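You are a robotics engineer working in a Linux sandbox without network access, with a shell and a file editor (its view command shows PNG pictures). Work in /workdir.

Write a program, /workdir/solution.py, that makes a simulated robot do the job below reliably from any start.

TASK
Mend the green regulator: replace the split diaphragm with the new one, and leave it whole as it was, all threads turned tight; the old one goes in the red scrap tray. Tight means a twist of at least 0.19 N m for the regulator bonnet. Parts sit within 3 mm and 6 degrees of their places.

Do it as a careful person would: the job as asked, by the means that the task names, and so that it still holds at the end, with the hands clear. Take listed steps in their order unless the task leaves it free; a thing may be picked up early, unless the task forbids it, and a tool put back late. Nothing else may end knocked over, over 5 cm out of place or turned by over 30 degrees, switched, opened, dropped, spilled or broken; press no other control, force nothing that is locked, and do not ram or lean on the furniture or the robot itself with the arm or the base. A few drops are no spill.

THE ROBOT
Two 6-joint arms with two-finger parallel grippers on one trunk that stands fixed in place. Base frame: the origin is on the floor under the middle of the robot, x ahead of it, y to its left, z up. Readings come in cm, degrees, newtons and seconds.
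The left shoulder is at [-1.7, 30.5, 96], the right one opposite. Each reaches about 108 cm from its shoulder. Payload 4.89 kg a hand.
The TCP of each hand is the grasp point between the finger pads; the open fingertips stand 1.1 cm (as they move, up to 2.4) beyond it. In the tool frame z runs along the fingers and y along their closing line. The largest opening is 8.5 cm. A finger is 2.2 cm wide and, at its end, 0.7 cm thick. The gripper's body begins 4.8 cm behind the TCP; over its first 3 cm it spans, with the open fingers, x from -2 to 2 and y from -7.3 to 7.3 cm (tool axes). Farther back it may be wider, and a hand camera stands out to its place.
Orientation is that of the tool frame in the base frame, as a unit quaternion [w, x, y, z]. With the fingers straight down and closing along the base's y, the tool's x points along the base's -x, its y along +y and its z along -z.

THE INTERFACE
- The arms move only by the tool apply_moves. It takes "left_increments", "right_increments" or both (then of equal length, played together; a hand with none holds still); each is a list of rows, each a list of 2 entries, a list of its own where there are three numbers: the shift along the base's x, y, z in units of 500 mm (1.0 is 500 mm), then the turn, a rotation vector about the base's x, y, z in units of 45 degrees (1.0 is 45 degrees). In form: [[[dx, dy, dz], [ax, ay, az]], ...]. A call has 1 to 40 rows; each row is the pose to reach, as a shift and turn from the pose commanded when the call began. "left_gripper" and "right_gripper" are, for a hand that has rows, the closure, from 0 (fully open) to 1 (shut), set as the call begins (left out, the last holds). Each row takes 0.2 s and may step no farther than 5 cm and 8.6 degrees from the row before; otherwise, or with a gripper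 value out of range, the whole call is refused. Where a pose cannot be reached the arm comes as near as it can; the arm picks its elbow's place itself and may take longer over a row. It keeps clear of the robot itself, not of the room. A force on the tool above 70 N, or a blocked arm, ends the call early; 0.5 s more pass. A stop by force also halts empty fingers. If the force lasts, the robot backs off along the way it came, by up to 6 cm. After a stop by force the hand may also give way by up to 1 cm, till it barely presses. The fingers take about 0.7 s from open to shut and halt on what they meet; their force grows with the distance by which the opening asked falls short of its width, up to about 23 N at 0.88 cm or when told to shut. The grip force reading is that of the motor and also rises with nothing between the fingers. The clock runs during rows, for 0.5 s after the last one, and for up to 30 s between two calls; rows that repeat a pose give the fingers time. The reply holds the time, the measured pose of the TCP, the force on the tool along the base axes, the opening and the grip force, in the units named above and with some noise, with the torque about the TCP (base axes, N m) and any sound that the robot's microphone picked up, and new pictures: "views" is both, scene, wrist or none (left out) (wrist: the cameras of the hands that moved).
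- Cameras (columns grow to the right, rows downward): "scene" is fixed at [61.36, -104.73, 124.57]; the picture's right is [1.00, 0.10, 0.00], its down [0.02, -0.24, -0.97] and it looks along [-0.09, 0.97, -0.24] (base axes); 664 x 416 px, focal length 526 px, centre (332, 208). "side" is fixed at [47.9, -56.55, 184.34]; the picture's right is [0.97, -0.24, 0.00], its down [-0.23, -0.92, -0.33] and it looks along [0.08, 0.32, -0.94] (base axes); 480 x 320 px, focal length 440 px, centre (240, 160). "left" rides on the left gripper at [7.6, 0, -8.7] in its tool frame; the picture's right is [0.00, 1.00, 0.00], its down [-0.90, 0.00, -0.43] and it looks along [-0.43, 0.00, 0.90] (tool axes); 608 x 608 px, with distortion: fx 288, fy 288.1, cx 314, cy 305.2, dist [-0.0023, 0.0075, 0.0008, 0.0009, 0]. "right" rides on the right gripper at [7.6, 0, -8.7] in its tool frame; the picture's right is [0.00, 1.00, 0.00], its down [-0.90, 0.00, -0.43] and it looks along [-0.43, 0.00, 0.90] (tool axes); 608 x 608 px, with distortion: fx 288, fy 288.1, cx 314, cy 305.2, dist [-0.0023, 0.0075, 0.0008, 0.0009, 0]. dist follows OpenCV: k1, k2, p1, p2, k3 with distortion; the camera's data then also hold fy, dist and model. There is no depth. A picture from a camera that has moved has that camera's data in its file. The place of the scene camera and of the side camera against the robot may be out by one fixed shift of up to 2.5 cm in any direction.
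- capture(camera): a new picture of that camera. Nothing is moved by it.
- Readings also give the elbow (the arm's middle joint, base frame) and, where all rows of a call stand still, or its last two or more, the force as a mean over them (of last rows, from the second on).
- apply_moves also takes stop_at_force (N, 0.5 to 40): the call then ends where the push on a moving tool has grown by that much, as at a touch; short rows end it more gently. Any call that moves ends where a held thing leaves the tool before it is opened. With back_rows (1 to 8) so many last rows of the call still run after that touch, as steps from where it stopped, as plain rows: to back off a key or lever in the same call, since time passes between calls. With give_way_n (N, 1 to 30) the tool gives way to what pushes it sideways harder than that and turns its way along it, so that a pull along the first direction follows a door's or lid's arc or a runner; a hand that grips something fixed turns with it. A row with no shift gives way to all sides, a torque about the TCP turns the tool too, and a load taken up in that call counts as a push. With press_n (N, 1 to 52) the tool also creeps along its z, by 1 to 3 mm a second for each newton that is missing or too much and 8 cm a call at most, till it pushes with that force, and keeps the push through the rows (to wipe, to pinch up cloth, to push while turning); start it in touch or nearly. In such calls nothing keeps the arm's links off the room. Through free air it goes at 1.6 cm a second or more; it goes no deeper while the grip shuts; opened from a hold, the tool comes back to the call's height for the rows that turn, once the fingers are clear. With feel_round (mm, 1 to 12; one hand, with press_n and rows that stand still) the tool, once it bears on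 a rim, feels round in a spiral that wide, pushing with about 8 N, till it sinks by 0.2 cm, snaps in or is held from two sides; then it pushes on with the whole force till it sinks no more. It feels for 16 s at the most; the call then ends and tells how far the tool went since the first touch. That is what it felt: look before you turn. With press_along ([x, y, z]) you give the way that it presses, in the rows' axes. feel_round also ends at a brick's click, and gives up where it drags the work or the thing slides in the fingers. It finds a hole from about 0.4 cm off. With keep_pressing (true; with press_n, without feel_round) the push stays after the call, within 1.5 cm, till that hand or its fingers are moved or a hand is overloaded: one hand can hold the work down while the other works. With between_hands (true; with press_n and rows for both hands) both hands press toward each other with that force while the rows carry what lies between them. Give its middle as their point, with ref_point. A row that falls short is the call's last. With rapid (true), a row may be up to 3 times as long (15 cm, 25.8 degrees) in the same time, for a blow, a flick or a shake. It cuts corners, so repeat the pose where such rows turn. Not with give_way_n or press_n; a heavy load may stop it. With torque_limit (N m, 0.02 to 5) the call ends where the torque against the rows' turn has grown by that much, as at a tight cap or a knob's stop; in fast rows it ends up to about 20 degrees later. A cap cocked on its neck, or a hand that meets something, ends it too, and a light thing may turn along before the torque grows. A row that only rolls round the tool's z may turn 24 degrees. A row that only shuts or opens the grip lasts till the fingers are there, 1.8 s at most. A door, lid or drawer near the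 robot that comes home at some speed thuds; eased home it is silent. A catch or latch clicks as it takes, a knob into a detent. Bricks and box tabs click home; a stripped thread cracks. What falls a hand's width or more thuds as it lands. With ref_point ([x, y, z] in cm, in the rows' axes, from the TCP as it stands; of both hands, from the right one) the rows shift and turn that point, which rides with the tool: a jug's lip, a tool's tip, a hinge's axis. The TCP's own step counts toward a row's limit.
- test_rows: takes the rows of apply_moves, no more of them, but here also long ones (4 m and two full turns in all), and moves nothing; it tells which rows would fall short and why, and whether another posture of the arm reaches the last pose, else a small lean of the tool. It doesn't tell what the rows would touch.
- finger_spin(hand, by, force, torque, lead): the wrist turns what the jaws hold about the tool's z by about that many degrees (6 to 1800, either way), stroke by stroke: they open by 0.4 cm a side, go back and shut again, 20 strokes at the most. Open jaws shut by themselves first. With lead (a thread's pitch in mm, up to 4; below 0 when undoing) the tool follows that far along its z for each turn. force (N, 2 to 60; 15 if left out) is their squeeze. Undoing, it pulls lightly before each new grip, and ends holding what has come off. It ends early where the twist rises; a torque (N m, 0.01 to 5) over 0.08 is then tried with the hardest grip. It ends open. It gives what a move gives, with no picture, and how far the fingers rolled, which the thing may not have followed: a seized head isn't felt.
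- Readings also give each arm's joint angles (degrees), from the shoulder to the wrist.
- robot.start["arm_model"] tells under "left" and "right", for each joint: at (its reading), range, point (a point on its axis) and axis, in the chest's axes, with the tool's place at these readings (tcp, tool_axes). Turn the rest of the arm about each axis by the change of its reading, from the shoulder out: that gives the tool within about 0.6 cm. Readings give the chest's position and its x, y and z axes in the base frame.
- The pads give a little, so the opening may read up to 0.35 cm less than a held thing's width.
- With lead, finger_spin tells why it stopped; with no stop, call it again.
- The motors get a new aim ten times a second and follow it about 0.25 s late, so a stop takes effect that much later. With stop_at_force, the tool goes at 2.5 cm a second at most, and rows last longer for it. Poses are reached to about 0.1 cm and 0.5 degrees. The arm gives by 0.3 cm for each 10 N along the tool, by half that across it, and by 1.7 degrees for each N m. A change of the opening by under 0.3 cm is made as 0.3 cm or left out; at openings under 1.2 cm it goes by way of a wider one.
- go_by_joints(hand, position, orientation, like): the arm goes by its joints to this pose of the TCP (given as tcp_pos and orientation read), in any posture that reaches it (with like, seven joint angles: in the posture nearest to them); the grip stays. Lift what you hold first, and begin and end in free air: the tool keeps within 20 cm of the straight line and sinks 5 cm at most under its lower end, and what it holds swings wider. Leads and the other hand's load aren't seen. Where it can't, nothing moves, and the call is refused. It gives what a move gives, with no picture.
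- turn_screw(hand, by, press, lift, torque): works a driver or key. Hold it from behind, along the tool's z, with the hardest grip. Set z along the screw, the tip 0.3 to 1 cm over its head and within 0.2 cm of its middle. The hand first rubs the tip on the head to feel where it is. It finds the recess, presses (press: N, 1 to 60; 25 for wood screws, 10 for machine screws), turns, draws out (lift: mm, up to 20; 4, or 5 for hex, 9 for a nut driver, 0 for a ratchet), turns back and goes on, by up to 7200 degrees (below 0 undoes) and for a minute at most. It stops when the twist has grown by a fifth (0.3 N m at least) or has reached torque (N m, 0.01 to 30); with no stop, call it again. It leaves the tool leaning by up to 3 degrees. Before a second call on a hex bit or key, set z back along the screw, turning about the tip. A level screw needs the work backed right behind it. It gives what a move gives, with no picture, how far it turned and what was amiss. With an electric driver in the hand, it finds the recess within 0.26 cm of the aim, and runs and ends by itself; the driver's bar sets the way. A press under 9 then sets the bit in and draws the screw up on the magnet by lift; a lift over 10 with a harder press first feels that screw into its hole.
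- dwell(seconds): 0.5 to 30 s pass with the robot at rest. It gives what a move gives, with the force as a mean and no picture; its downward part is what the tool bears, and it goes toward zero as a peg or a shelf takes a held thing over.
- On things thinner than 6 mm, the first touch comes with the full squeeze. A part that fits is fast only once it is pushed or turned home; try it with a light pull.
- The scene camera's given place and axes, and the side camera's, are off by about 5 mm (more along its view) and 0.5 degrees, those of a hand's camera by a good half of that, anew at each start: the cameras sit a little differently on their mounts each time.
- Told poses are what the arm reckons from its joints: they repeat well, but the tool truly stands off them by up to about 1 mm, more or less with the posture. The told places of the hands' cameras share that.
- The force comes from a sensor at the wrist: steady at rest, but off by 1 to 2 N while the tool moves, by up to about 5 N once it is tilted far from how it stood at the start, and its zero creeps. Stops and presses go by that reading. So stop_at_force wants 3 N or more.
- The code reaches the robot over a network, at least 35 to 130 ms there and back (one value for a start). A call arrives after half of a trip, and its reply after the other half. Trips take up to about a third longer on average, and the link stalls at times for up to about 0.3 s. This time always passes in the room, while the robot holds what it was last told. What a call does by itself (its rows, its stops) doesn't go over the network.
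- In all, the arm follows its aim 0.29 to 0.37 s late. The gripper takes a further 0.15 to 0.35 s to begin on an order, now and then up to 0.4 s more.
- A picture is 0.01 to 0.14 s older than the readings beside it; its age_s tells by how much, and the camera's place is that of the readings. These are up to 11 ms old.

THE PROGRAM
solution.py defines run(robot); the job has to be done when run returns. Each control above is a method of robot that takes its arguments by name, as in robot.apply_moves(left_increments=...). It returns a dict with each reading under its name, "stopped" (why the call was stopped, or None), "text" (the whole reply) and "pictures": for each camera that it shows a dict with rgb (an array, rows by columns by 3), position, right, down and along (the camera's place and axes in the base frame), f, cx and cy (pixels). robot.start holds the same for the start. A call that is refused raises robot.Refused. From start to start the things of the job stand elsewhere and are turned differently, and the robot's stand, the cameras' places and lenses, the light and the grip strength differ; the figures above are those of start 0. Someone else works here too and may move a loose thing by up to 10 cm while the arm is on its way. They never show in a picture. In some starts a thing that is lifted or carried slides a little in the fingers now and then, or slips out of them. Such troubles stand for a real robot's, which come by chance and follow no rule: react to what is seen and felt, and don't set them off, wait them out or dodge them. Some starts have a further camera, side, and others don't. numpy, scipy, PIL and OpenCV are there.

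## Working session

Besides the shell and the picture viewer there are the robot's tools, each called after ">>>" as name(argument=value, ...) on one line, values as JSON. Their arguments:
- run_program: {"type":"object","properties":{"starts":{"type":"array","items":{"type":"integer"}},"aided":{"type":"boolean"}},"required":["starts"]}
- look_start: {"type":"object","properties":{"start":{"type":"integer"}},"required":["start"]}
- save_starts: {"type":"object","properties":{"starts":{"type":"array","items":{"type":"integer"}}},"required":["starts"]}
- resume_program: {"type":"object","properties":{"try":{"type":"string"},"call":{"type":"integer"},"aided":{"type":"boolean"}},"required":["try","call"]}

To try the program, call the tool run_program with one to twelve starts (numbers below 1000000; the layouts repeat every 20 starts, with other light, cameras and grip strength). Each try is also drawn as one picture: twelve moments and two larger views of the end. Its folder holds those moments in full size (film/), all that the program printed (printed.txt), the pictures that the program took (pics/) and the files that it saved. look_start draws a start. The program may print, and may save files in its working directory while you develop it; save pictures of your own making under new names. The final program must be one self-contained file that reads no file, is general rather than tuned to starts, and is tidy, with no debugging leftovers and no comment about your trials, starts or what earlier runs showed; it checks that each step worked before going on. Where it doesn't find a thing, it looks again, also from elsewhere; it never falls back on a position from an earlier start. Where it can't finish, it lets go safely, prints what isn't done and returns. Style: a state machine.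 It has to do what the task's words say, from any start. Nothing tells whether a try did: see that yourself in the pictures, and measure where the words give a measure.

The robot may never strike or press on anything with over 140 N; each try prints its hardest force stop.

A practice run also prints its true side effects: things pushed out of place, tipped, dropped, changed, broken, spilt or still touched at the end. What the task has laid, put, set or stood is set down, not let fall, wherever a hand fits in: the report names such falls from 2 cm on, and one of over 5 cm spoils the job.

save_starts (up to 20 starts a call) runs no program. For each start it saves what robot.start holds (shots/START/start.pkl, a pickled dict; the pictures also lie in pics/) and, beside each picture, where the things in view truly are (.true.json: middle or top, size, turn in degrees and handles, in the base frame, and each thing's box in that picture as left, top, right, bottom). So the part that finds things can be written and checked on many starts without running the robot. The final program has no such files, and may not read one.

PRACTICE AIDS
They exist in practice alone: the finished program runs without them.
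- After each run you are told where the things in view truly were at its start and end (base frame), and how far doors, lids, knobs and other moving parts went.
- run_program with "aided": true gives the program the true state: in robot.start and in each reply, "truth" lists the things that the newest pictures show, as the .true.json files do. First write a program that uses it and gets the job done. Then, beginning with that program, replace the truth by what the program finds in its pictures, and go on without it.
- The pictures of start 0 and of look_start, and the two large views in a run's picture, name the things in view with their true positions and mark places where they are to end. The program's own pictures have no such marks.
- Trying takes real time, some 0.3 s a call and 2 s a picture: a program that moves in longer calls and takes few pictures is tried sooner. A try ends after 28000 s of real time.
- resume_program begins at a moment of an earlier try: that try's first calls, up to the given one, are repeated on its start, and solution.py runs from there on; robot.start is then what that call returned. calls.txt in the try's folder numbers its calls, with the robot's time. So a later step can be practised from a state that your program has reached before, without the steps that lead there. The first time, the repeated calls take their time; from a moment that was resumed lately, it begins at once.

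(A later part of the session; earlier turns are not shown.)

```bash
cd /workdir && cat src/e_plans.py
```

```text
# ------------------------------------------------------------------ planning

def cheapest(options, extra_cost):
    """Of (cost, option) pairs, the option that costs least once its extra cost is added, or None."""
    best, least = None, np.inf
    for cost, option in sorted(options, key=lambda pair: pair[0]):
        if cost >= least:
            break
        cost += extra_cost(option)
        if cost < least:
            best, least = option, cost
    return best


def crowding(gap, wanted):
    """The cost of having less room than is wanted."""
    return np.where(gap > 0.1, np.maximum(wanted / np.maximum(gap, 0.1) - 1, 0), np.inf)


@dataclass(frozen=True, eq=False)
class Plan:
    """A stance at which to take or leave a part, and how wide the fingers open there."""
    stance: Stance
    opening: float


class Planner:
    """Chooses grasps, places and ways that keep the hand and its load clear of the scene."""

    TURNS = range(-180, 181, 15)            # of the hand, from looking towards the back
    LEAST_TILT, MOST_TILT = -60, 40
    PLAYS = ((0.0, 1.6), (0.6, 0.9))        # (cost, by how much the opening exceeds the part)
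    MARGIN = 2.5

    def __init__(self, arm, scene):
        self.arm, self.scene = arm, scene

    def clearance(self, stances, shape, skip=()):
        """For each stance, how far the wrist and these points of the tool's frame stay from everything."""
        joints = np.array([self.arm.wrist_joints(stance) for stance in stances])
        points = np.array([stance.place(shape) for stance in stances])
        joint_gaps, gaps = (self.scene.gap(group.reshape(-1, 3), skip).reshape(len(stances), -1).min(axis=1)
                            for group in (joints, points))
        return np.minimum(gaps, joint_gaps - self.arm.WRIST_RADIUS)

    def access_cost(self, plan, part, pose):
        """How tight it is for the open hand to come to a part, or to leave it."""
        stances = [plan.stance.backed(distance) for distance in (0, 1, 2, 3.5, 6, 9)]
        if not all(self.arm.reaches(stance) for stance in stances[:4]):
            return np.inf
        shape = hand_points(plan.opening)
        swept = np.concatenate([stance.place(shape) for stance in stances[:4]])
        if self.scene.headroom(swept).min() < 0.15 or part.gap(pose, swept).min() < 0.05:
            return np.inf
        return crowding(self.clearance(stances, shape, skip=[part]).min(), 1.3)

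    def grasp(self, part):
        """A plan to take a part; one that lies tipped is taken so that the wrist can right it."""
        pose, options = self.scene.poses[part], []
        if pose.tilt < 5:
            angles = [(abs(turn) / 300 + abs(tilt) / 8, self.scene.back + turn, tilt)
                      for turn, tilt in product(self.TURNS, (0, -20, 20, -35))]
        else:
            angles = []
            for half_turns, tilt in product(range(-3, 4), range(self.LEAST_TILT, self.MOST_TILT + 1, 5)):
                righted = tilt + pose.tilt * (-1) ** half_turns
                left_over = abs(righted - np.clip(righted, self.LEAST_TILT + 5, self.MOST_TILT - 5))
                cost = left_over / 8 + ((tilt + 10) / 50) ** 2 + ((righted + 10) / 150) ** 2
                angles.append((cost, bearing(pose.axis) + 180 * half_turns, tilt))
        for (cost, yaw, tilt), (narrowness, play), share in product(angles, self.PLAYS, (1, 0.6, 0.2)):
            bite = share * (part.waist - part.tips)
            stance = Stance(pose.at(part.waist), yaw, tilt).backed(fingertip(part.width) - bite)
            options.append((cost + narrowness + 4 * (1 - share), Plan(stance, part.width + play)))
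        return cheapest(options, lambda plan: self.access_cost(plan, part, pose))

    def release(self, part, hold, places):
        """A plan to stand a held part, as upright as may be, on one of the (cost, point) places."""
        upright, options = np.degrees(np.arctan2(-hold.axis[0], -hold.axis[2])), []
        nearest = np.clip(upright, self.LEAST_TILT, self.MOST_TILT)
        for turn, lean in product(self.TURNS[::2], (0, -10, 10, -20, 20)):
            stance = Stance(np.zeros(3), self.scene.back + turn, nearest + lean)
            pose = stance.carry(hold)
            underside = pose.foot * LEVEL + part.bottom(pose) * UP
            options += [(cost + abs(turn) / 300 + abs(stance.tilt - upright) / 4 + narrowness,
                         Plan(stance.shifted(point - underside), part.width + play))
                        for (cost, point), (narrowness, play) in product(places, self.PLAYS)]
        return cheapest(options, lambda plan: self.access_cost(plan, part, plan.stance.carry(hold)))

    def parking_places(self, part):
        """Free places on the bench, each with its cost: best near the regulator and far from the edges."""
        scene = self.scene
        points, to_edge = scene.grid[::5, ::5].reshape(-1, 3), scene.to_edge[::5, ::5].ravel()
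        room = np.min([scene.gap(points + height * UP, skip=[part]) for height in (0.2, 3, 7)], axis=0) - part.radius
        wanted = 20 if part is BONNET else 12
        costs = (2 * crowding(room, 4) + crowding(to_edge - part.radius - 1.5, 7)
                 + 0.03 * np.abs(length(points - scene.origin) - wanted))
        costs[(scene.tray_depth(points) > 0) | (length((points - self.arm.base) * LEVEL) > 77)] = np.inf
        return [(costs[i], points[i]) for i in np.argsort(costs)[:30] if np.isfinite(costs[i])]

    def tray_places(self, part):
        """Places on the tray's floor, each with its cost: best in the middle."""
        middle, axes = self.scene.tray
        points = middle + lattice(np.arange(-3, 4.0), np.arange(-3, 4.0), [self.scene.TRAY_FLOOR]).reshape(-1, 3) @ axes.T
        costs = crowding(self.scene.tray_depth(points) - self.scene.TRAY_WALL - part.radius - 0.4, 2)
        return [(cost + 0.02 * length(point - middle), point) for cost, point in zip(costs, points) if np.isfinite(cost)]

    def lookout(self, point, yaw, height):
        """A stance with room round it from which the camera sees a point, near this yaw and at least this high."""
        options = [(rise / 4 + abs(turn) / 40, self.arm.within_reach(Stance(point, yaw + turn).at_height(height + rise)))
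                   for rise, turn in product(range(0, 26, 2), (0, -20, 20, -50, 50, -90, 90))]
        shape = hand_points(FULL_OPENING)
        stance = cheapest(options, lambda stance: crowding(self.clearance([stance], shape)[0], self.MARGIN)
                          if self.arm.reaches(stance) else np.inf)
        if stance is None:
            raise Trouble('there is no room for the hand')
        return stance

    def route(self, goal, shape, skip=()):
        """The corners of a low, clear way to the goal: up, across and down.  Also its least clearance."""
        start, options = self.arm.stance, []
        lowest = max(start.position[2], goal.position[2])
        for height in np.arange(lowest, max(lowest + 1, self.scene.origin[2] + 36), 2):
            up, over = (self.arm.within_reach(stance.at_height(height)) for stance in (start, goal))
            detour = Stance((up.position + over.position) / 2 - 10 * heading(self.scene.back),
                            (up.yaw + over.yaw) / 2, (up.tilt + over.tilt) / 2)
            options += [((height - lowest) / 10, (up, over, goal)), ((height - lowest) / 10 + 1, (up, detour, over, goal))]

        def gaps(corners):
            return self.clearance(path(start, *corners, step=2), shape, skip)

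        corners = cheapest(options, lambda corners: (np.maximum(self.MARGIN - gaps(corners), 0) ** 2).sum())
        return corners, gaps(corners).min()
```

```bash
cd /workdir && cat src/f_job.py
```

```text
# ------------------------------------------------------------------ the job

class State(Enum):
    """Each state is carried out by the method of Job that has its name."""
    LOCATE = auto()
    GAUGE = auto()
    SURVEY = auto()
    CHOOSE = auto()
    FIND = auto()
    UNSCREW = auto()
    GRIP = auto()
    LIFT = auto()
    PARK = auto()
    SCRAP = auto()
    SEAT = auto()
    TIGHTEN = auto()
    INSPECT = auto()
    GIVE_UP = auto()
    RETIRE = auto()
    DONE = auto()


class Job:
    PATIENCE = 20           # how often a state may come round for one part
    WORKSPACE = lattice(np.arange(25, 110, 1.5), np.arange(-75, 76, 1.5), np.arange(60, 116, 2.0)).reshape(-1, 3)
    BLIND_GUESSES = [np.array([x, y, 0.0]) for x, y in ((60, -20), (60, 25), (55, -55), (55, 60), (80, 0))]
    SEAT_OFFSETS = [np.zeros(3)] * 2 + [0.12 * heading(angle) for angle in (0, 180, 90, 270)]

    def __init__(self, robot):
        self.robot = robot
        self.arms = [Arm(robot, hand) for hand in ('left', 'right')]
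        self.arm = self.scene = self.planner = None
        self.mount_error = np.zeros(6)
        self.overviews = []         # the views in which the regulator was first found
        self.rough_bonnet = None    # its pose in them
        self.part = None            # the part that is being worked on
        self.errand = None          # the state that follows its lift
        self.hold = None            # its pose in the tool's frame while it is gripped
        self.lost = set()           # parts that are not where they were last seen
        self.misses = 0             # times that the held part has not gone into its seat
        self.tight = False
        self.visits = Counter()

    def run(self):
        state = State.LOCATE
        while state is not State.DONE:
            self.visits[state, self.part] += 1
            try:
                if self.visits[state, self.part] > self.PATIENCE * (1 + (state is State.CHOOSE)):
                    raise Trouble(f'no headway at the step "{state.name.lower()}"')
                state = getattr(self, state.name.lower())()
            except Dropped:
                print(f'The {self.part.name} slipped out of the fingers.')
                self.hold, self.arm.grip_width = None, 0.0
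                self.lost.add(self.part)
                state = State.CHOOSE
            except (Trouble, self.robot.Refused) as trouble:
                print(f'Cannot go on: {trouble}.')
                state = {State.GIVE_UP: State.RETIRE, State.RETIRE: State.DONE}.get(state, State.GIVE_UP)

    # ---- finding things

    def locate(self):
        """Find the bonnet roughly, by looking down on where the pictures so far suggest it."""
        hands = {arm.hand: arm for arm in self.arms}
        views = [hands[name].view(picture) if name in hands else View(picture)
                 for name, picture in self.robot.start['pictures'].items()]
        tried = []
        for _ in range(8):
            hints = blobs(views, self.WORKSPACE, BONNET.colour, BONNET.radius, 3)
            guess = next((point for point in hints + self.BLIND_GUESSES
                          if all(length((point - other) * LEVEL) > 8 for other in tried)), None)
            if guess is None:
                break
            tried.append(guess)
            self.choose_arm(guess)
            middle = self.arm.within_reach(Stance(guess, 0).at_height(OVERVIEW_HEIGHT))
            sideways = 8 * heading(self.arm.facing(middle.position) + 90)
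            self.overviews = []
            for shift in (sideways, -sideways):
                self.arm.move(self.arm.within_reach(middle.shifted(shift)))
                self.overviews.append(self.look())
            views += self.overviews
            sighting = sight_bonnet(self.overviews, blobs(views, self.WORKSPACE, BONNET.colour, BONNET.radius, 3))
            if sighting.sure and self.nearest_arm(sighting.pose.foot) is self.arm:
                self.rough_bonnet = sighting.pose
                return State.GAUGE
            if sighting.sure:
                tried.pop()
        raise Trouble('the regulator is not to be seen')

    def gauge(self):
        """Look at the bonnet from all round and touch its top: this fixes its place and the camera's."""
        arm, top = self.arm, self.rough_bonnet.at(BONNET.height)
        facing, close = arm.facing(top), []
        arm.move(arm.within_reach(Stance(top, facing - 135).at_height(OVERVIEW_HEIGHT)))
        for turn, height in ((-135, 7), (-45, 4), (135, 4), (45, 4)):
            if not arm.move(Stance(top + height * UP, facing + turn)):
                raise Trouble('the regulator is out of reach')
            close.append(self.look())
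        views = self.overviews + close
        foot = fit(close, BONNET, self.rough_bonnet, SHIFTING, reaches=(24, 16, 10, 7)).pose.foot
        _, foot = calibrate(views, foot)
        above = Stance(foot + (BONNET.height + fingertip(0) + 1.8) * UP, facing + 45)
        arm.move(above)
        arm.set_fingers(0)
        touched = not arm.creep(above.shifted(-3.6 * UP), step=0.15, force=3)
        foot = foot * LEVEL + (arm.measured.position[2] - fingertip(0) - BONNET.height) * UP
        arm.move(above.shifted(3 * UP))
        arm.open(FULL_OPENING)
        self.mount_error, foot = calibrate(views, foot)
        if not touched or not fit(close, BONNET, Pose(foot), SLIDING).sure:
            self.mount_error = np.zeros(6)
            arm.move(arm.within_reach(arm.stance.at_height(OVERVIEW_HEIGHT)))
            return State.LOCATE
        origin = foot - BONNET.seat * UP
        self.scene = Scene(origin, nozzle_bearing(close, origin))
        self.planner = Planner(arm, self.scene)
        return State.SURVEY

    def survey(self):
        """Map the bench, the leaflet, the tray and the new diaphragm from high up."""
        arm, scene, views = self.arm, self.scene, []
        for along in (0, 15, -18, -32, 30):
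            stance = arm.within_reach(Stance(scene.place((along, -2, 30)), scene.back))
            arm.follow(path(arm.stance, arm.within_reach(arm.stance.at_height(stance.position[2])), stance))
            views.append(self.look())
            views[-1].hide(scene.origin + REGULATOR_HULL)
            if len(views) >= 3 and scene.map_bench(views) and scene.find_tray(views):
                break
        else:
            raise Trouble('the scrap tray is not to be seen')
        scene.map_leaflet(views)
        guesses = [scene.standing_pose(NEW, point) for point in scene.hunches(views, NEW)]
        sighting = best_fit(views, NEW, guesses, SLIDING, scene)
        if sighting.sure:
            scene.poses[NEW] = sighting.pose
        else:
            self.lost.add(NEW)
        return State.CHOOSE

    def find(self):
        """Look over the bench for a part, first where it last was, and work out how it lies."""
        part, scene = self.part, self.scene
        last = [scene.poses.pop(part).foot] * 2 if part in scene.poses else []
        spots = last + [scene.place((along, -3, 0)) for along in (0, -16, 16, -30, 30)]
        for turn, spot in product((0, 70, -70), spots):
            height = scene.origin[2] + 22
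            self.travel(self.arm.within_reach(Stance(spot, scene.back + turn).at_height(height)), FULL_OPENING)
            views = [self.look()]
            sighting = scene.make_out(views, part, scene.hunches(views, part))
            if sighting.score > 0.45:
                sighting = self.examine(part, sighting.pose)
                if sighting.sure:
                    scene.poses[part] = sighting.pose
                    self.lost.discard(part)
                    return State.CHOOSE
        raise Trouble(f'the {part.name} is not to be seen')

    def examine(self, part, rough):
        """Look at a part closely from three sides."""
        scene, views, middle = self.scene, [], part.middle(rough)
        for turn in (-60, 0, 60):
            stance = self.planner.lookout(middle, scene.back + turn, part.top(rough) + 6)
            self.travel(stance, FULL_OPENING)
            views.append(self.look())
        nearby = middle + lattice(*[np.arange(-3, 3.1, 0.3)] * 3).reshape(-1, 3)
        points = blobs(views, nearby[scene.headroom(nearby) > 0], part.colour, part.radius, 1)
        return scene.make_out(views, part, points + [rough.at(part.core)])

    # ---- deciding

    def choose(self):
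        """Pick the next step from where the parts now are."""
        scene = self.scene
        if self.lost:
            self.part = max(self.lost, key=lambda part: (part.layer, part.name))
            return State.FIND
        built = list(takewhile(scene.seated, MENDED))
        in_the_way = [part for part in scene.poses if scene.on_regulator(part) and part not in built]
        if in_the_way:
            self.part = max(in_the_way, key=lambda part: (not scene.seated(part), part.layer))
            self.errand = State.SCRAP if self.part is OLD else State.PARK
            return State.UNSCREW if self.part is BONNET and scene.seated(BONNET) else State.GRIP
        if not scene.in_tray(OLD):
            self.part, self.errand = OLD, State.SCRAP
            return State.GRIP
        if len(built) < len(MENDED):
            self.part, self.errand = MENDED[len(built)], State.SEAT
            return State.GRIP
        self.part = BONNET
        return State.INSPECT if self.tight else State.TIGHTEN

    # ---- taking a part

    def grip(self):
        """Come down on the part, looking at it on the way, and close the fingers."""
        arm, part, scene = self.arm, self.part, self.scene
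        plan = self.planner.grasp(part)
        if plan is None:
            raise Trouble(f'the hand cannot get at the {part.name}')
        planned, stance = scene.poses[part], plan.stance
        self.travel(arm.within_reach(stance.backed(10)), plan.opening)
        for next_distance in (3.5, 0, None):
            view = self.look()
            sighting = fit([view], part, scene.poses[part], SLIDING, scene)
            if not sighting.sure or length(sighting.pose.foot - planned.foot) > 0.6:
                return self.lose(plan)
            scene.poses[part] = sighting.pose
            stance = plan.stance.shifted(sighting.pose.foot - planned.foot)
            if next_distance:
                self.check_others(view)
                if self.lost:
                    return State.CHOOSE
                arm.move(stance.backed(next_distance), 2.0)
            elif next_distance == 0 and not arm.creep(stance):
                return self.lose(plan)
        if length((stance.position - arm.measured.position) * LEVEL) > 0.15:
            arm.settle(stance)
        if not self.take_hold():
            arm.open(plan.opening)
            return self.lose(plan)
        return State.LIFT

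    def lift(self):
        """Raise the part straight up till it is free of what it stood on."""
        arm, part = self.arm, self.part
        rise = 2 + (part.entry - part.seat) * self.scene.on_regulator(part)
        if not arm.creep(arm.stance.shifted(rise * UP), force=8):
            print(f'The {part.name} is caught.')
            self.let_go(part.width + 1.2)
            self.lost.add(part)
            return State.CHOOSE
        self.misses = 0
        return self.errand

    # ---- putting it down

    def park(self):
        """Stand the part on a free place of the bench."""
        return self.put(self.planner.release(self.part, self.hold, self.planner.parking_places(self.part)))

    def scrap(self):
        """Lay the part in the tray, once the tray is seen to be there."""
        arm, scene = self.arm, self.scene
        for turn in (0, 60, -60):
            self.travel(arm.within_reach(Stance(scene.tray[0] + 17 * UP, scene.back + turn)))
            view = self.look()
            view.hide(arm.measured.carry(self.hold).place(self.part.skin))
            if scene.find_tray([view]):
                return self.put(self.planner.release(self.part, self.hold, self.planner.tray_places(self.part)))
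        raise Trouble('the scrap tray is not to be seen')

    def seat(self):
        """Lower the part into its place on the regulator; it has to go down to its depth."""
        arm, part, scene = self.arm, self.part, self.scene
        clear = (part.entry - part.seat) * UP
        self.travel(self.seating_stance().shifted(clear + 2 * UP))
        self.check_hold()
        if self.misses >= len(self.SEAT_OFFSETS) or arm.measured.carry(self.hold).tilt > 6:
            return State.PARK
        stance = self.seating_stance().shifted(self.SEAT_OFFSETS[self.misses])
        if arm.creep(stance.shifted(clear + 0.5 * UP)):
            arm.settle(stance.shifted(clear + 0.5 * UP))
            if abs(self.lower(stance, 0.25)) < 0.3:
                if part is BONNET:
                    self.tight = False
                    return State.TIGHTEN
                return self.leave(part.width + 1.4, scene.seat(part))
        self.misses += 1
        arm.move(arm.stance.at_height(stance.position[2] + clear[2] + 2), 0.5)
        return State.SEAT

    def seating_stance(self):
        """The stance that has the held part in its socket."""
        stance = Stance(np.zeros(3), self.scene.back)
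        return stance.shifted(self.scene.socket(self.part) - stance.carry(self.hold).foot)

    def put(self, plan):
        if plan is None:
            raise Trouble(f'there is no room to put the {self.part.name} down')
        self.travel(plan.stance.shifted(2.5 * UP))
        if abs(self.lower(plan.stance, 0.4)) > 1.5:
            self.arm.move(plan.stance.shifted(6 * UP), 1.0)
            self.check_others(self.look())
            return State.SCRAP if self.errand is State.SCRAP else State.PARK
        pose = plan.stance.carry(self.hold)
        return self.leave(plan.opening, Pose(pose.foot * LEVEL + self.part.bottom(pose) * UP))

    def lower(self, stance, step):
        """Let the held part down till it bears; give how far above the stance that was."""
        arm = self.arm
        if arm.creep(stance.shifted(0.5 * UP), step, force=3) and arm.creep(stance.shifted(-1.0 * UP), 0.12, force=3):
            return -np.inf
        return arm.measured.position[2] - stance.position[2]

    def leave(self, opening, expected):
        """Let go of the part and see that it stands as expected."""
        part, scene = self.part, self.scene
        self.let_go(opening)
        self.travel(self.planner.lookout(expected.foot, self.arm.stance.yaw, part.top(expected) + 6))
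        view = self.look()
        sighting = fit([view], part, expected, SLIDING, scene)
        scene.poses[part] = sighting.pose if sighting.sure else expected
        if not sighting.sure or length(sighting.pose.foot - expected.foot) > 0.2 + 0.3 * (not scene.on_regulator(part)):
            self.lost.add(part)
        self.check_others(view)
        return State.CHOOSE

    # ---- the bonnet's thread

    def unscrew(self):
        """One stroke of undoing the bonnet, and a light pull to feel whether it is free."""
        arm = self.arm
        self.tight = False
        if not self.grip_bonnet(-arm.ROLL):
            return State.CHOOSE
        arm.screw(40, rate=3)
        arm.screw(2 * arm.ROLL - 40)
        turned, height = arm.stance, arm.measured.position[2]
        arm.follow([turned.shifted(0.3 * UP)] * 3)
        if arm.measured.position[2] > height + 0.2:
            return State.LIFT
        arm.move(turned)
        self.open_on_bonnet()
        return State.UNSCREW

    def tighten(self):
        """One stroke of doing up the bonnet: briskly while it runs free, in small steps once it is snug."""
        arm = self.arm
        if self.hold is None and not self.grip_bonnet(arm.ROLL):
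            return State.CHOOSE
        zero, end, firm_steps = arm.twist, arm.facing(self.scene.origin) - arm.ROLL, 0
        while not self.tight and arm.stance.yaw > end + 1:
            arm.screw(-2.5)
            twist = arm.twist - zero
            firm_steps += twist >= FIRM_TWIST
            self.tight = twist >= FULL_TWIST or firm_steps >= 8
            if twist < SNUG_TWIST:
                arm.screw(end - arm.stance.yaw, press_n=4, torque_limit=SNUG_TWIST)
        self.open_on_bonnet()
        if not self.tight:
            return State.TIGHTEN
        arm.move(arm.stance.backed(6), 1.5)
        return State.CHOOSE

    def grip_bonnet(self, roll):
        """Take the bonnet by its knob with the hand rolled this far; tell whether that worked."""
        arm, scene = self.arm, self.scene
        height = scene.poses[BONNET].foot[2] + BONNET.tips + fingertip(BONNET.width)
        stance = Stance(scene.origin, arm.facing(scene.origin) + roll).at_height(height)
        plan = Plan(stance, BONNET.width + 1.8)
        if length(arm.stance.position - stance.position) > 1:
            self.travel(stance.backed(4), plan.opening)
            if not arm.creep(stance):
                self.lose(plan)
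                return False
        arm.settle(stance)
        if not self.take_hold():
            arm.open(plan.opening)
            self.lose(plan)
        return self.hold is not None

    def open_on_bonnet(self):
        height = self.arm.measured.carry(self.hold).foot[2]
        lowest = self.scene.seat(BONNET).foot[2]
        self.scene.poses[BONNET] = Pose(self.scene.origin * LEVEL + np.clip(height, lowest, lowest + THREAD_LENGTH) * UP)
        self.hold = None
        self.arm.open(BONNET.width + 1.8)

    # ---- the end

    def inspect(self):
        """See that the bonnet sits as low and as level as it did, and that the old diaphragm is in the tray."""
        scene, views = self.scene, []
        for turn in (-50, 50):
            self.travel(Stance(scene.seat(BONNET).at(BONNET.height + 5), scene.back + turn), FULL_OPENING)
            views.append(self.look())
        sighting = fit(views, BONNET, scene.seat(BONNET), TUMBLING)
        if not sighting.sure or sighting.pose.tilt > 4 or length(sighting.pose.foot - scene.seat(BONNET).foot) > 0.2:
            print('The bonnet has not gone right down.')
            self.errand = State.PARK
            return State.UNSCREW
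        self.travel(self.planner.lookout(scene.poses[OLD].foot, scene.back, scene.origin[2] + 15))
        if not fit([self.look()], OLD, scene.poses[OLD], SLIDING, scene).sure:
            self.lost.add(OLD)
            return State.CHOOSE
        print('Done: the regulator is whole on its new diaphragm, its bonnet tight, the old diaphragm in the tray.')
        return State.RETIRE

    def give_up(self):
        """Put down what is held, and say what is left undone."""
        scene = self.scene
        undone = [] if scene and scene.in_tray(OLD) else ['laying the old diaphragm in the tray']
        built = list(takewhile(scene.seated, MENDED)) if scene else []
        undone += [f'fitting the {part.name}' for part in MENDED[len(built):]]
        undone += [] if self.tight else ['tightening the bonnet']
        print('Not done: ' + ', '.join(undone or ['the last check']) + '.')
        if self.hold and self.errand and self.arm.measured.carry(self.hold).foot[2] > scene.seat(BONNET).foot[2] + 1:
            self.park()
        elif self.hold:
            self.arm.creep(self.arm.stance.shifted(-12 * UP), 0.3, force=3)
        return State.RETIRE

    def retire(self):
        """Open the hand and take it clear of the bench."""
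        if self.hold:
            self.let_go(self.part.width + 1.2)
        if self.arm:
            self.arm.withdraw()
        return State.DONE

    # ---- steps that the states share

    def nearest_arm(self, point):
        return min(self.arms, key=lambda arm: length((point - arm.base) * LEVEL))

    def choose_arm(self, point):
        if self.arm is not self.nearest_arm(point):
            self.arm = self.nearest_arm(point)
            self.arms[self.arm is self.arms[0]].withdraw()

    def look(self):
        hand = self.arm.hand
        view = self.arm.view(self.robot.capture(camera=hand)['pictures'][hand], self.mount_error)
        if self.scene:
            view.balance(self.scene.bench_points)
        return view

    def travel(self, goal, opening=None):
        """Go to a stance by a clear way, feeling along where that way is narrow."""
        arm = self.arm
        shape = hand_points(max(arm.width, opening or 0))
        if self.hold:
            shape = np.concatenate([shape, self.hold.place(self.part.skin)])
        (up, *corners), gap = self.planner.route(goal, shape, skip=[self.part] if self.hold else [])
        options, step = {'stop_at_force': 6} if gap < 0.5 else {}, 2.5 if self.hold else 3.5
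        arrived = arm.move(up, step, **options)
        if opening:
            arm.open(opening)
        if not (arrived and arm.follow(path(up, *corners, step=step), **options)):
            raise Trouble('the way of the hand is blocked')

    def check_others(self, view):
        """Note the loose parts that this view should show and doesn't."""
        scene = self.scene
        for part, pose in scene.poses.items():
            if part is not self.part and not scene.on_regulator(part) and length(pose.foot - view.position) < 35:
                sighting = fit([view], part, pose, SLIDING, scene)
                if sighting.in_sight > 0.8 and sighting.score < 0.35:
                    self.lost.add(part)

    def take_hold(self):
        """Shut the fingers on the part, which centres it between them; tell whether they have it."""
        if self.arm.shut_on(self.part.width):
            hold = self.arm.measured.hold_of(self.scene.poses[self.part])
            self.hold = Pose(hold.foot * (1, 0, 1), hold.axis * (1, 0, 1))
        return self.hold is not None

    def check_hold(self):
        """Look whether the part has slid in the fingers, and allow for it."""
        stance = self.arm.measured
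        pose = slid_pose(self.look(), self.part, stance, self.hold)
        if pose:
            print(f'The {self.part.name} has slid in the fingers.')
            self.hold = stance.hold_of(pose)

    def let_go(self, opening):
        arm = self.arm
        self.scene.poses[self.part], self.hold = arm.measured.carry(self.hold), None
        arm.open(opening)
        arm.move(arm.stance.backed(4), 1.0)

    def lose(self, plan):
        """Back away from a part that is not as it was taken to be."""
        arm = self.arm
        depth = (arm.stance.position - plan.stance.position) @ plan.stance.axes[:, 2]
        arm.move(arm.stance.backed(max(depth + 4, 0)), 1.5)
        self.lost.add(self.part)
        return State.CHOOSE


def run(robot):
    Job(robot).run()
```

```bash
cd /workdir && cat dev/hooks.py dev/off.py dev/build.sh; ls runs | tail -20; grep -n "==" runs/015_start25/log.txt | head -60
```

```text
# ================= development hooks
import time as _time, pickle as _pickle, traceback as _tb, builtins as _b
_log = open('log.txt', 'w'); _T = {}; _J = [None]; _n = [0, 0]; _looks = []
np.set_printoptions(precision=2, suppress=True, linewidth=200)
_BY = {'regulator bonnet': BONNET, 'spring button': BUTTON, 'range spring': SPRING, 'pressure plate': PLATE, 'split diaphragm': OLD, 'new diaphragm': NEW}
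def L(*a): _b.print(*a, file=_log, flush=True)
def print(*a): _b.print(*a); L('PRINT', *a)
def _note(r):
    for t in r.get('truth') or []:
        if 'top' in t or 'centre' not in t: continue
        o = _T.get(t['name']); _T[t['name']] = t
        if o is None or np.abs(np.subtract(o['centre'], t['centre'])).max() > 0.15 or abs(o['tilt'] - t['tilt']) > 1:
            L('      truth', t['name'], t['centre'], 'tilt', t['tilt'], t['foot_top_z'])
class _Robot:
    def __init__(s, r): s._r = r; s.start = r.start; s.Refused = r.Refused; _note(r.start)
    def capture(s, **k):
        r = s._r.capture(**k); _n[0] += 1; _n[1] += 1; _note(r); j = _J[0]; a = j.arm; m = a.measured; sc = j.scene
        L('   pic', _n[1], 'call', _n[0], m.position, round(m.yaw), round(m.tilt))
        _looks.append(dict(n=_n[1], picture={k2: v for k2, v in r['pictures'][a.hand].items() if k2 != 'rgb'}, hand=a.hand, stance=(m.position, m.yaw, m.tilt), width=a.width, mount=j.mount_error, part=j.part and j.part.name,
            hold=j.hold and (j.hold.foot, j.hold.axis), truth=dict(_T),
            scene=sc and dict(origin=sc.origin, back=sc.back, tray=sc.tray, leaflet=sc.leaflet, poses={p.name: (q.foot, q.axis) for p, q in sc.poses.items()})))
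        return r
    def apply_moves(s, **k):
        r = s._r.apply_moves(**k); _n[0] += 1; h = 'left' if 'left_increments' in k else 'right'
        L('     mv', _n[0], 't', r['t'], 'n', len(k[h + '_increments']), {a[:7]: round(v, 2) for a, v in k.items() if 'incr' not in a} or '', r[h + '_tcp_pos'], 'F', r[h + '_force'], 'Tz', r[h + '_ft_torque'][2], 'w', r[h + '_width'], 'j7', r[h + '_joint angles'][6],
          ('STOP ' + r['stopped'].split('):')[-1][:45]) if r['stopped'] else '', *[x[:150] for x in r['text'].split('\n') if 'thud' in x or 'sound' in x or 'short' in x or 'heard' in x])
        return r
def _state(name):
    f = getattr(Job, name)
    def g(self):
        t = _time.process_time(); L('==', name, self.part and self.part.name, 'call', _n[0])
        try: return f(self)
        finally:
            if _time.process_time() - t > 4: L('   cpu', round(_time.process_time() - t, 1))
            if name == 'gauge' and self.scene: L('   origin', self.scene.origin, 'back', self.scene.back, 'mount', self.mount_error)
            if name == 'survey': L('   tray', self.scene.tray and (self.scene.tray[0], round(bearing(self.scene.tray[1][:, 0]))), 'leaflet', self.scene.leaflet and (self.scene.leaflet[0], round(bearing(self.scene.leaflet[1][:, 0])), round(self.scene.leaflet[2])))
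            if name == 'find' and self.part in self.scene.poses: p = self.scene.poses[self.part]; L('   found', p.foot, p.axis, round(p.tilt))
    setattr(Job, name, g)
for _s in State:
    if _s is not State.DONE: _state(_s.name.lower())
_depth = [0]
def _seen(name):
    f = globals()[name]
    def g(*a, **k):
        _depth[0] += 1
        try: r = f(*a, **k)
        finally: _depth[0] -= 1
        if not _depth[0] and r.pose is not None:
            part = a[1] if isinstance(a[1], Part) else BONNET; t = next((t for n, t in _T.items() if _BY.get(n) is part), None)
            err = r.pose.foot - (*t['centre'][:2], t['foot_top_z'][0]) if t and t['tilt'] < 3 else ''
            if part is _J[0].part or _J[0].part is None or (r.score < 0.55 and r.in_sight > 0.8):
                L('    ', name, part.name, r.pose.foot, 'tilt', round(r.pose.tilt), 'score %.2f vis %.2f' % (r.score, r.in_sight), 'err', err)
        return r
    globals()[name] = g
for _s in ('fit', 'best_fit', 'sight_bonnet'): _seen(_s)
def _plan(name):
    f = getattr(Planner, name)
    def g(self, *a, **k):
        r = f(self, *a, **k)
        if name == 'route':
            if r[1] < 1.2 or len(r[0]) > 3: L('     route gap %.2f' % r[1], len(r[0]), r[0][0].position[2].round(1))
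        else: L('    ', name, r and (r.stance.position, round(r.stance.yaw), round(r.stance.tilt), round(r.opening, 1)))
        return r
    setattr(Planner, name, g)
for _s in ('grasp', 'release', 'route'): _plan(_s)
def run(robot):
    job = _J[0] = Job(_Robot(robot))
    try: job.run()
    except Exception: L(_tb.format_exc()); raise
    finally:
        _pickle.dump(_looks, open('looks.pkl', 'wb'))
        _b.print('pics', _n[1], 'calls', _n[0], 'cpu', round(_time.process_time()), 'extra', {(s.name, p and p.name[:9]): c for (s, p), c in job.visits.items() if s.name in ('FIND', 'LOCATE') and c > (s.name == 'LOCATE') or s.name == 'SEAT' and c > 1})
import sys,glob,pickle,time,os; sys.path.insert(0,'/workdir/dev')
exec(''.join(open('/workdir/src/'+f).read() for f in sorted(os.listdir('/workdir/src'))))
from colstat import FIX
np.set_printoptions(precision=2,suppress=True,linewidth=200)
BY={'regulator bonnet':BONNET,'spring button':BUTTON,'range spring':SPRING,'pressure plate':PLATE,'split diaphragm':OLD,'new diaphragm':NEW}
OPEN={'regulator bonnet':5.8,'spring button':4.2,'range spring':4.0,'pressure plate':3.2,'split diaphragm':2.6,'new diaphragm':2.6}
CT=np.array([[0,1,0],[-.9025,0,-.4307],[-.4307,0,.9025]]).T
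def load(f,fix=np.zeros(6),opening=8.5):
    p,_,T,h=pickle.load(open(f,'rb')); v=View(p,np.array(fix))
    A=np.column_stack([p[n] for n in ('right','down','along')])@CT.T
    pos=p['position']-A@([7.65,0,-8.77] if h=='left' else [7.67,0.03,-8.63])
    st=Stance(pos,bearing(A[:,1])-90,np.degrees(np.arctan2(A[:,2]@heading(bearing(A[:,1])-90),-A[2,2])))
    for b in finger_blocks(opening): v.hide(st.place(b))
    return v,st,T
def tpose(t): return Pose(np.array(t['centre'][:2]+[t['foot_top_z'][0]]))
def draw(v,part,pose,scene=None,S=300,w=None,txt=''):
    c=v.project(part.middle(pose)); w=w or 3.2*part.radius*v.picture['f']/v.depth(part.middle(pose))+20
    M=np.float32([[S/w,0,S/2-c[0]*S/w],[0,S/w,S/2-c[1]*S/w]])
    im=v.picture['rgb'][:,:,::-1].copy(); im[v.hidden>0,0]=120
    im=cv2.warpAffine(im,M,(S,S),flags=cv2.INTER_CUBIC)
    e=find_edges(v,part,pose,3,scene); px=v.project(e.points)
    for p,n,o,m in zip(px,e.normals,e.offsets,e.merits):
        a=np.int32((M[:,:2]@p+M[:,2])*16); b=np.int32((M[:,:2]@(p+o*n)+M[:,2])*16)
        cv2.circle(im,tuple(a),20,(0,int(255*m),255-int(255*m)),-1,cv2.LINE_AA,4)
        if m>0.2: cv2.line(im,tuple(a),tuple(b),(255,0,255),1,cv2.LINE_AA,4)
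    cv2.putText(im,txt,(3,14),0,0.45,(0,255,255),1); return im
def sheet(ims,n,f='/workdir/dev/a.png'):
    ims=ims+[ims[0]*0]*(-len(ims)%n); cv2.imwrite(f,np.vstack([np.hstack(ims[i:i+n]) for i in range(0,len(ims),n)]))
def setup(run):
    fs=sorted(glob.glob(f'/workdir/runs/{run}/*survey.pkl'))[:3]+sorted(glob.glob(f'/workdir/runs/{run}/*cal.pkl'))
    D=[load(f) for f in fs]; V=[d[0] for d in D]; T=D[0][2]; true=tpose(T['regulator bonnet']).foot
    fix,foot=calibrate(V,true+[.3,-.4,0])
    dz=true[2]-foot[2]; A=np.column_stack([V[0].picture[n] for n in ('right','down','along')])
    fix[:3]+=A.T@UP*dz; foot[2]+=dz
    for v in V: v.remount(fix)
    sc=Scene(foot-BONNET.seat*UP,-45)
    for v in V: v.balance(sc.bench_points)
    return sc,fix,V,T,true,dz

NAMES={p.name:p for p in BY.values()}
class Run:
    def __init__(s,name):
        s.dir='/workdir/runs/'+name; s.L=pickle.load(open(s.dir+'/looks.pkl','rb'))
        s.files=[f for f in sorted(glob.glob(s.dir+'/pics/*.png')) if not os.path.basename(f).startswith('000_')]
        s.files.sort(key=lambda f:int(os.path.basename(f).split('_')[0]))
        s.mount=s.L[-1]['mount']
    def view(s,n,scene=None,mount=None):
        l=s.L[n-1]; p=dict(l['picture']); p['rgb']=cv2.imread(s.files[n-1])[:,:,::-1].copy()
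        v=View(p,s.mount if mount is None else mount); st=Stance(*l['stance'])
        for b in finger_blocks(l['width']): v.hide(st.place(b))
        if scene: v.balance(scene.bench_points)
        return v
    def stance(s,n): return Stance(*s.L[n-1]['stance'])
    def scene(s,n=None):
        k=next(i for i,l in enumerate(s.L) if l['scene'])+1; d=s.L[(n or k)-1]['scene']
        sc=Scene(d['origin'],d['back']-90); s.survey=[s.view(k+i,sc) for i in range(3)]; sc.map_bench(s.survey)
        if n: sc.tray,sc.leaflet=d['tray'],d['leaflet']; sc.poses={NAMES[a]:Pose(*b) for a,b in d['poses'].items()}
        return sc
#!/bin/bash
cd /workdir; cat src/[a-f]_*.py > solution.py; [ "$1" = clean ] || cat dev/hooks.py >> solution.py
python -m py_compile solution.py && wc -l solution.py; rm -rf __pycache__
011_start3
012_start16
012_start3
012_start5
013_start16
013_start3
013_start5
014_start5
015_start20
015_start21
015_start22
015_start23
015_start24
015_start25
015_start26
015_start27
015_start28
015_start29
015_start30
015_start31
4:== locate None call 0
12:== gauge None call 5
31:== survey None call 20
40:== choose None call 26
41:== unscrew bonnet call 26
55:== unscrew bonnet call 39
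65:== unscrew bonnet call 48
75:== unscrew bonnet call 57
83:== lift bonnet call 64
85:== park bonnet call 65
98:== choose bonnet call 74
99:== grip spring button call 74
117:== lift spring button call 83
119:== park spring button call 84
132:== choose spring button call 93
133:== grip range spring call 93
146:== lift range spring call 101
148:== park range spring call 102
161:== choose range spring call 111
162:== grip pressure plate call 111
176:== lift pressure plate call 120
178:== park pressure plate call 121
191:== choose pressure plate call 130
192:== grip split diaphragm call 130
206:== lift split diaphragm call 139
208:== scrap split diaphragm call 140
225:== choose split diaphragm call 152
226:== grip new diaphragm call 152
237:== choose new diaphragm call 158
238:== find new diaphragm call 158
258:== choose new diaphragm call 171
259:== grip new diaphragm call 171
273:== choose new diaphragm call 180
274:== find new diaphragm call 180
293:== choose new diaphragm call 193
294:== grip new diaphragm call 193
308:== choose new diaphragm call 202
309:== find new diaphragm call 202
328:== choose new diaphragm call 215
329:== grip new diaphragm call 215
343:== choose new diaphragm call 224
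344:== find new diaphragm call 224
363:== choose new diaphragm call 237
364:== grip new diaphragm call 237
378:== choose new diaphragm call 246
379:== find new diaphragm call 246
399:== choose new diaphragm call 259
400:== grip new diaphragm call 259
414:== choose new diaphragm call 268
415:== find new diaphragm call 268
434:== choose new diaphragm call 281
435:== grip new diaphragm call 281
449:== choose new diaphragm call 290
450:== find new diaphragm call 290
470:== choose new diaphragm call 303
471:== grip new diaphragm call 303
485:== choose new diaphragm call 312
486:== find new diaphragm call 312
505:== choose new diaphragm call 325
506:== grip new diaphragm call 325
```

```bash
cd /workdir && sed -n 220,312p runs/015_start25/log.txt | cut -c1-170
```

```text
     mv 150 t 290.1 n 1  [88.09, 11.49, 98.69] F [-0.3, 0.1, -0.5] Tz -0.04 w 2.65 j7 58.7 
     mv 151 t 291.4 n 3  [86.57, 13.17, 98.75] F [-0.2, 0.1, -0.4] Tz 0.0 w 2.65 j7 55.8 
      truth split diaphragm [89.4, 12.2, 91.6] tilt 0 [90.4, 92.8]
   pic 27 call 152 [86.57 13.17 98.75] 45 0
     fit split diaphragm [89.37 12.18 90.34] tilt 0 score 0.94 vis 0.77 err [-0.03 -0.02 -0.06]
== choose split diaphragm call 152
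== grip new diaphragm call 152
     grasp (array([79.06, 19.14, 92.85]), 45, 0, 2.6)
     mv 153 t 292.8 n 2  [85.13, 13.68, 102.79] F [-0.2, 0.5, -0.8] Tz -0.01 w 2.65 j7 55.6 
     mv 154 t 294.3 n 4  [78.97, 19.1, 102.84] F [-0.4, -0.2, -0.5] Tz -0.01 w 2.65 j7 52.4 
   pic 28 call 155 [ 78.97  19.1  102.84] 45 0
     fit new diaphragm [79.05 19.11 89.94] tilt 0 score 0.95 vis 1.00 err [-0.05  0.01 -0.06]
     mv 156 t 296.0 n 4  [78.99, 19.1, 96.33] F [-0.3, -0.2, -0.4] Tz -0.01 w 2.65 j7 52.4 
      truth new diaphragm [81.7, 24.6, 91.3] tilt 2 [90.0, 92.6]
   pic 29 call 157 [78.99 19.1  96.33] 45 0
     fit new diaphragm [79.05 19.11 89.94] tilt 0 score 0.00 vis 0.86 err [-2.65 -5.49 -0.06]
     mv 158 t 297.1 n 1  [79.02, 19.08, 96.78] F [-0.5, 0.2, -0.8] Tz -0.01 w 2.65 j7 52.4 
== choose new diaphragm call 158
== find new diaphragm call 158
     mv 159 t 298.8 n 5  [78.95, 19.05, 111.92] F [0.1, 0.5, -0.8] Tz 0.0 w 2.65 j7 52.4 
     mv 160 t 300.9 n 3 {'left_gr': 0.0} [78.97, 19.05, 111.91] F [-0.4, 0.2, -0.2] Tz 0.0 w 8.5 j7 52.4 
     mv 161 t 302.0 n 2  [78.97, 19.05, 111.91] F [-0.2, 0.0, -0.2] Tz 0.0 w 8.5 j7 52.4 
      truth new diaphragm [82.2, 25.5, 91.2] tilt 0 [90.0, 92.4]
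   pic 30 call 162 [ 78.97  19.05 111.91] 45 0
     best_fit new diaphragm [82.22 25.54 89.94] tilt 0 score 0.97 vis 1.00 err [ 0.02  0.04 -0.06]
     best_fit new diaphragm [82.21 25.54 90.17] tilt 179 score 1.00 vis 1.00 err [0.01 0.04 0.17]
     mv 163 t 304.5 n 1  [78.97, 19.05, 111.91] F [-0.1, 0.1, -0.2] Tz -0.01 w 8.5 j7 52.4 
     mv 164 t 307.8 n 13  [82.21, 25.52, 98.39] F [-0.5, 0.2, -0.1] Tz -0.02 w 8.5 j7 -12.9 
   pic 31 call 165 [82.21 25.52 98.39] -15 0
     mv 166 t 309.2 n 2  [82.21, 25.51, 104.27] F [-0.2, 0.4, -0.8] Tz -0.01 w 8.5 j7 -12.8 
     mv 167 t 311.9 n 10  [82.17, 25.47, 102.34] F [-0.6, 0.2, -0.3] Tz 0.0 w 8.5 j7 47.1 
   pic 32 call 168 [ 82.17  25.47 102.34] 45 0
     mv 169 t 313.0 n 1  [82.16, 25.49, 104.27] F [-0.3, 0.4, -0.6] Tz -0.01 w 8.5 j7 47.1 
     mv 170 t 316.5 n 14  [82.14, 25.57, 98.3] F [-0.5, 0.4, -0.1] Tz 0.01 w 8.5 j7 127.0 
   pic 33 call 171 [82.14 25.57 98.3 ] 125 0
     best_fit new diaphragm [82.16 25.53 89.94] tilt 0 score 0.82 vis 0.98 err [-0.04  0.03 -0.06]
     best_fit new diaphragm [82.17 25.54 89.88] tilt 0 score 0.83 vis 0.98 err [-0.03  0.04 -0.12]
   found [82.16 25.53 89.94] [0. 0. 1.] 0
== choose new diaphragm call 171
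== grip new diaphragm call 171
     grasp (array([82.16, 25.53, 92.85]), -30, 0, 2.6)
     mv 172 t 319.9 n 2  [82.17, 25.54, 102.83] F [-0.2, 0.2, -0.8] Tz -0.01 w 8.5 j7 127.0 
     mv 173 t 322.0 n 3 {'left_gr': 0.69} [82.18, 25.53, 102.86] F [-0.7, 0.1, -0.5] Tz 0.01 w 2.61 j7 127.0 
     mv 174 t 327.6 n 24  [82.17, 25.5, 102.81] F [-0.5, 0.1, -0.5] Tz -0.01 w 2.61 j7 -27.8 
   pic 34 call 175 [ 82.17  25.5  102.81] -30 0
     fit new diaphragm [82.18 25.52 89.94] tilt 0 score 0.97 vis 0.91 err [-0.02  0.02 -0.06]
     mv 176 t 329.3 n 4  [82.15, 25.47, 96.31] F [-0.6, 0.4, -0.1] Tz 0.01 w 2.61 j7 -27.7 
   pic 35 call 177 [82.15 25.47 96.31] -30 0
     fit new diaphragm [82.14 25.54 89.94] tilt 0 score 0.91 vis 0.66 err [-0.06  0.04 -0.06]
     mv 178 t 331.8 n 8 {'stop_at': 4} [82.16, 25.48, 92.81] F [-0.6, 0.2, -0.1] Tz 0.01 w 2.61 j7 -27.7 
   pic 36 call 179 [82.16 25.48 92.81] -30 0
     fit new diaphragm [82.16 25.53 89.94] tilt 0 score 0.18 vis 0.34 err [-0.04  0.03 -0.06]
     mv 180 t 333.3 n 3  [82.1, 25.51, 96.83] F [-0.4, 0.4, -0.7] Tz -0.01 w 2.61 j7 -27.8 
== choose new diaphragm call 180
== find new diaphragm call 180
     mv 181 t 335.0 n 5  [82.14, 25.51, 111.87] F [-0.1, 0.1, -0.7] Tz -0.02 w 2.61 j7 -27.7 
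     mv 182 t 337.3 n 3 {'left_gr': 0.0} [82.13, 25.5, 111.9] F [-0.7, 0.4, -0.7] Tz -0.01 w 8.5 j7 -27.7 
     mv 183 t 340.4 n 12  [82.11, 25.47, 111.97] F [-0.4, 0.1, -0.4] Tz -0.01 w 8.5 j7 47.1 
   pic 37 call 184 [ 82.11  25.47 111.97] 45 0
     best_fit new diaphragm [82.18 25.52 89.94] tilt 0 score 0.92 vis 1.00 err [-0.02  0.02 -0.06]
     best_fit new diaphragm [82.18 25.52 90.22] tilt 179 score 1.00 vis 1.00 err [-0.02  0.02  0.22]
     mv 185 t 343.1 n 1  [82.1, 25.47, 111.95] F [-0.6, 0.2, -0.7] Tz -0.01 w 8.5 j7 47.1 
     mv 186 t 346.4 n 13  [82.2, 25.45, 98.34] F [-0.4, 0.2, -0.1] Tz -0.01 w 8.5 j7 -12.7 
   pic 38 call 187 [82.2  25.45 98.34] -15 0
     mv 188 t 347.9 n 2  [82.17, 25.44, 104.33] F [0.1, 0.4, -0.6] Tz 0.0 w 8.5 j7 -12.7 
     mv 189 t 350.6 n 10  [82.11, 25.49, 102.33] F [-0.5, -0.4, 0.3] Tz -0.01 w 8.5 j7 47.0 
   pic 39 call 190 [ 82.11  25.49 102.33] 45 0
     mv 191 t 351.7 n 1  [82.12, 25.52, 104.33] F [-0.4, 0.3, -0.6] Tz -0.01 w 8.5 j7 47.0 
     mv 192 t 355.2 n 14  [82.11, 25.49, 98.31] F [-0.4, 0.2, -0.1] Tz 0.0 w 8.5 j7 127.3 
   pic 40 call 193 [82.11 25.49 98.31] 125 0
     best_fit new diaphragm [82.16 25.53 89.94] tilt 0 score 0.81 vis 0.98 err [-0.04  0.03 -0.06]
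     best_fit new diaphragm [82.17 25.54 89.9 ] tilt 0 score 0.82 vis 0.98 err [-0.03  0.04 -0.1 ]
   found [82.16 25.53 89.94] [0. 0. 1.] 0
== choose new diaphragm call 193
== grip new diaphragm call 193
     grasp (array([82.16, 25.53, 92.85]), -30, 0, 2.6)
     mv 194 t 358.7 n 2  [82.12, 25.51, 102.79] F [0.2, 0.3, -0.7] Tz -0.01 w 8.5 j7 127.2 
     mv 195 t 360.8 n 3 {'left_gr': 0.69} [82.12, 25.49, 102.81] F [0.2, 0.3, -0.7] Tz -0.02 w 2.57 j7 127.2 
     mv 196 t 366.3 n 24  [82.16, 25.47, 102.88] F [-0.2, 0.2, -0.7] Tz -0.02 w 2.57 j7 -28.1 
   pic 41 call 197 [ 82.16  25.47 102.88] -30 0
     fit new diaphragm [82.14 25.52 89.94] tilt 0 score 0.98 vis 0.91 err [-0.06  0.02 -0.06]
     mv 198 t 368.0 n 4  [82.13, 25.48, 96.32] F [-0.4, 0.1, -0.2] Tz 0.01 w 2.57 j7 -28.1 
   pic 42 call 199 [82.13 25.48 96.32] -30 0
     fit new diaphragm [82.13 25.53 89.94] tilt 0 score 0.93 vis 0.67 err [-0.07  0.03 -0.06]
     mv 200 t 370.5 n 8 {'stop_at': 4} [82.11, 25.5, 92.78] F [-0.4, -0.2, -0.1] Tz -0.02 w 2.57 j7 -28.1 
   pic 43 call 201 [82.11 25.5  92.78] -30 0
     fit new diaphragm [82.14 25.55 89.94] tilt 0 score 0.16 vis 0.34 err [-0.06  0.05 -0.06]
     mv 202 t 372.0 n 3  [82.08, 25.44, 96.79] F [-0.2, 0.4, -1.1] Tz -0.01 w 2.57 j7 -28.1 
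== choose new diaphragm call 202
== find new diaphragm call 202
     mv 203 t 373.7 n 5  [82.05, 25.55, 111.91] F [-0.1, 0.1, -0.8] Tz 0.01 w 2.57 j7 -28.1 
     mv 204 t 376.0 n 3 {'left_gr': 0.0} [82.07, 25.49, 111.89] F [-0.1, 0.2, -0.6] Tz 0.0 w 8.46 j7 -28.1 
     mv 205 t 379.2 n 12  [82.06, 25.47, 111.9] F [-0.5, 0.3, -0.6] Tz -0.01 w 8.46 j7 47.2 
```

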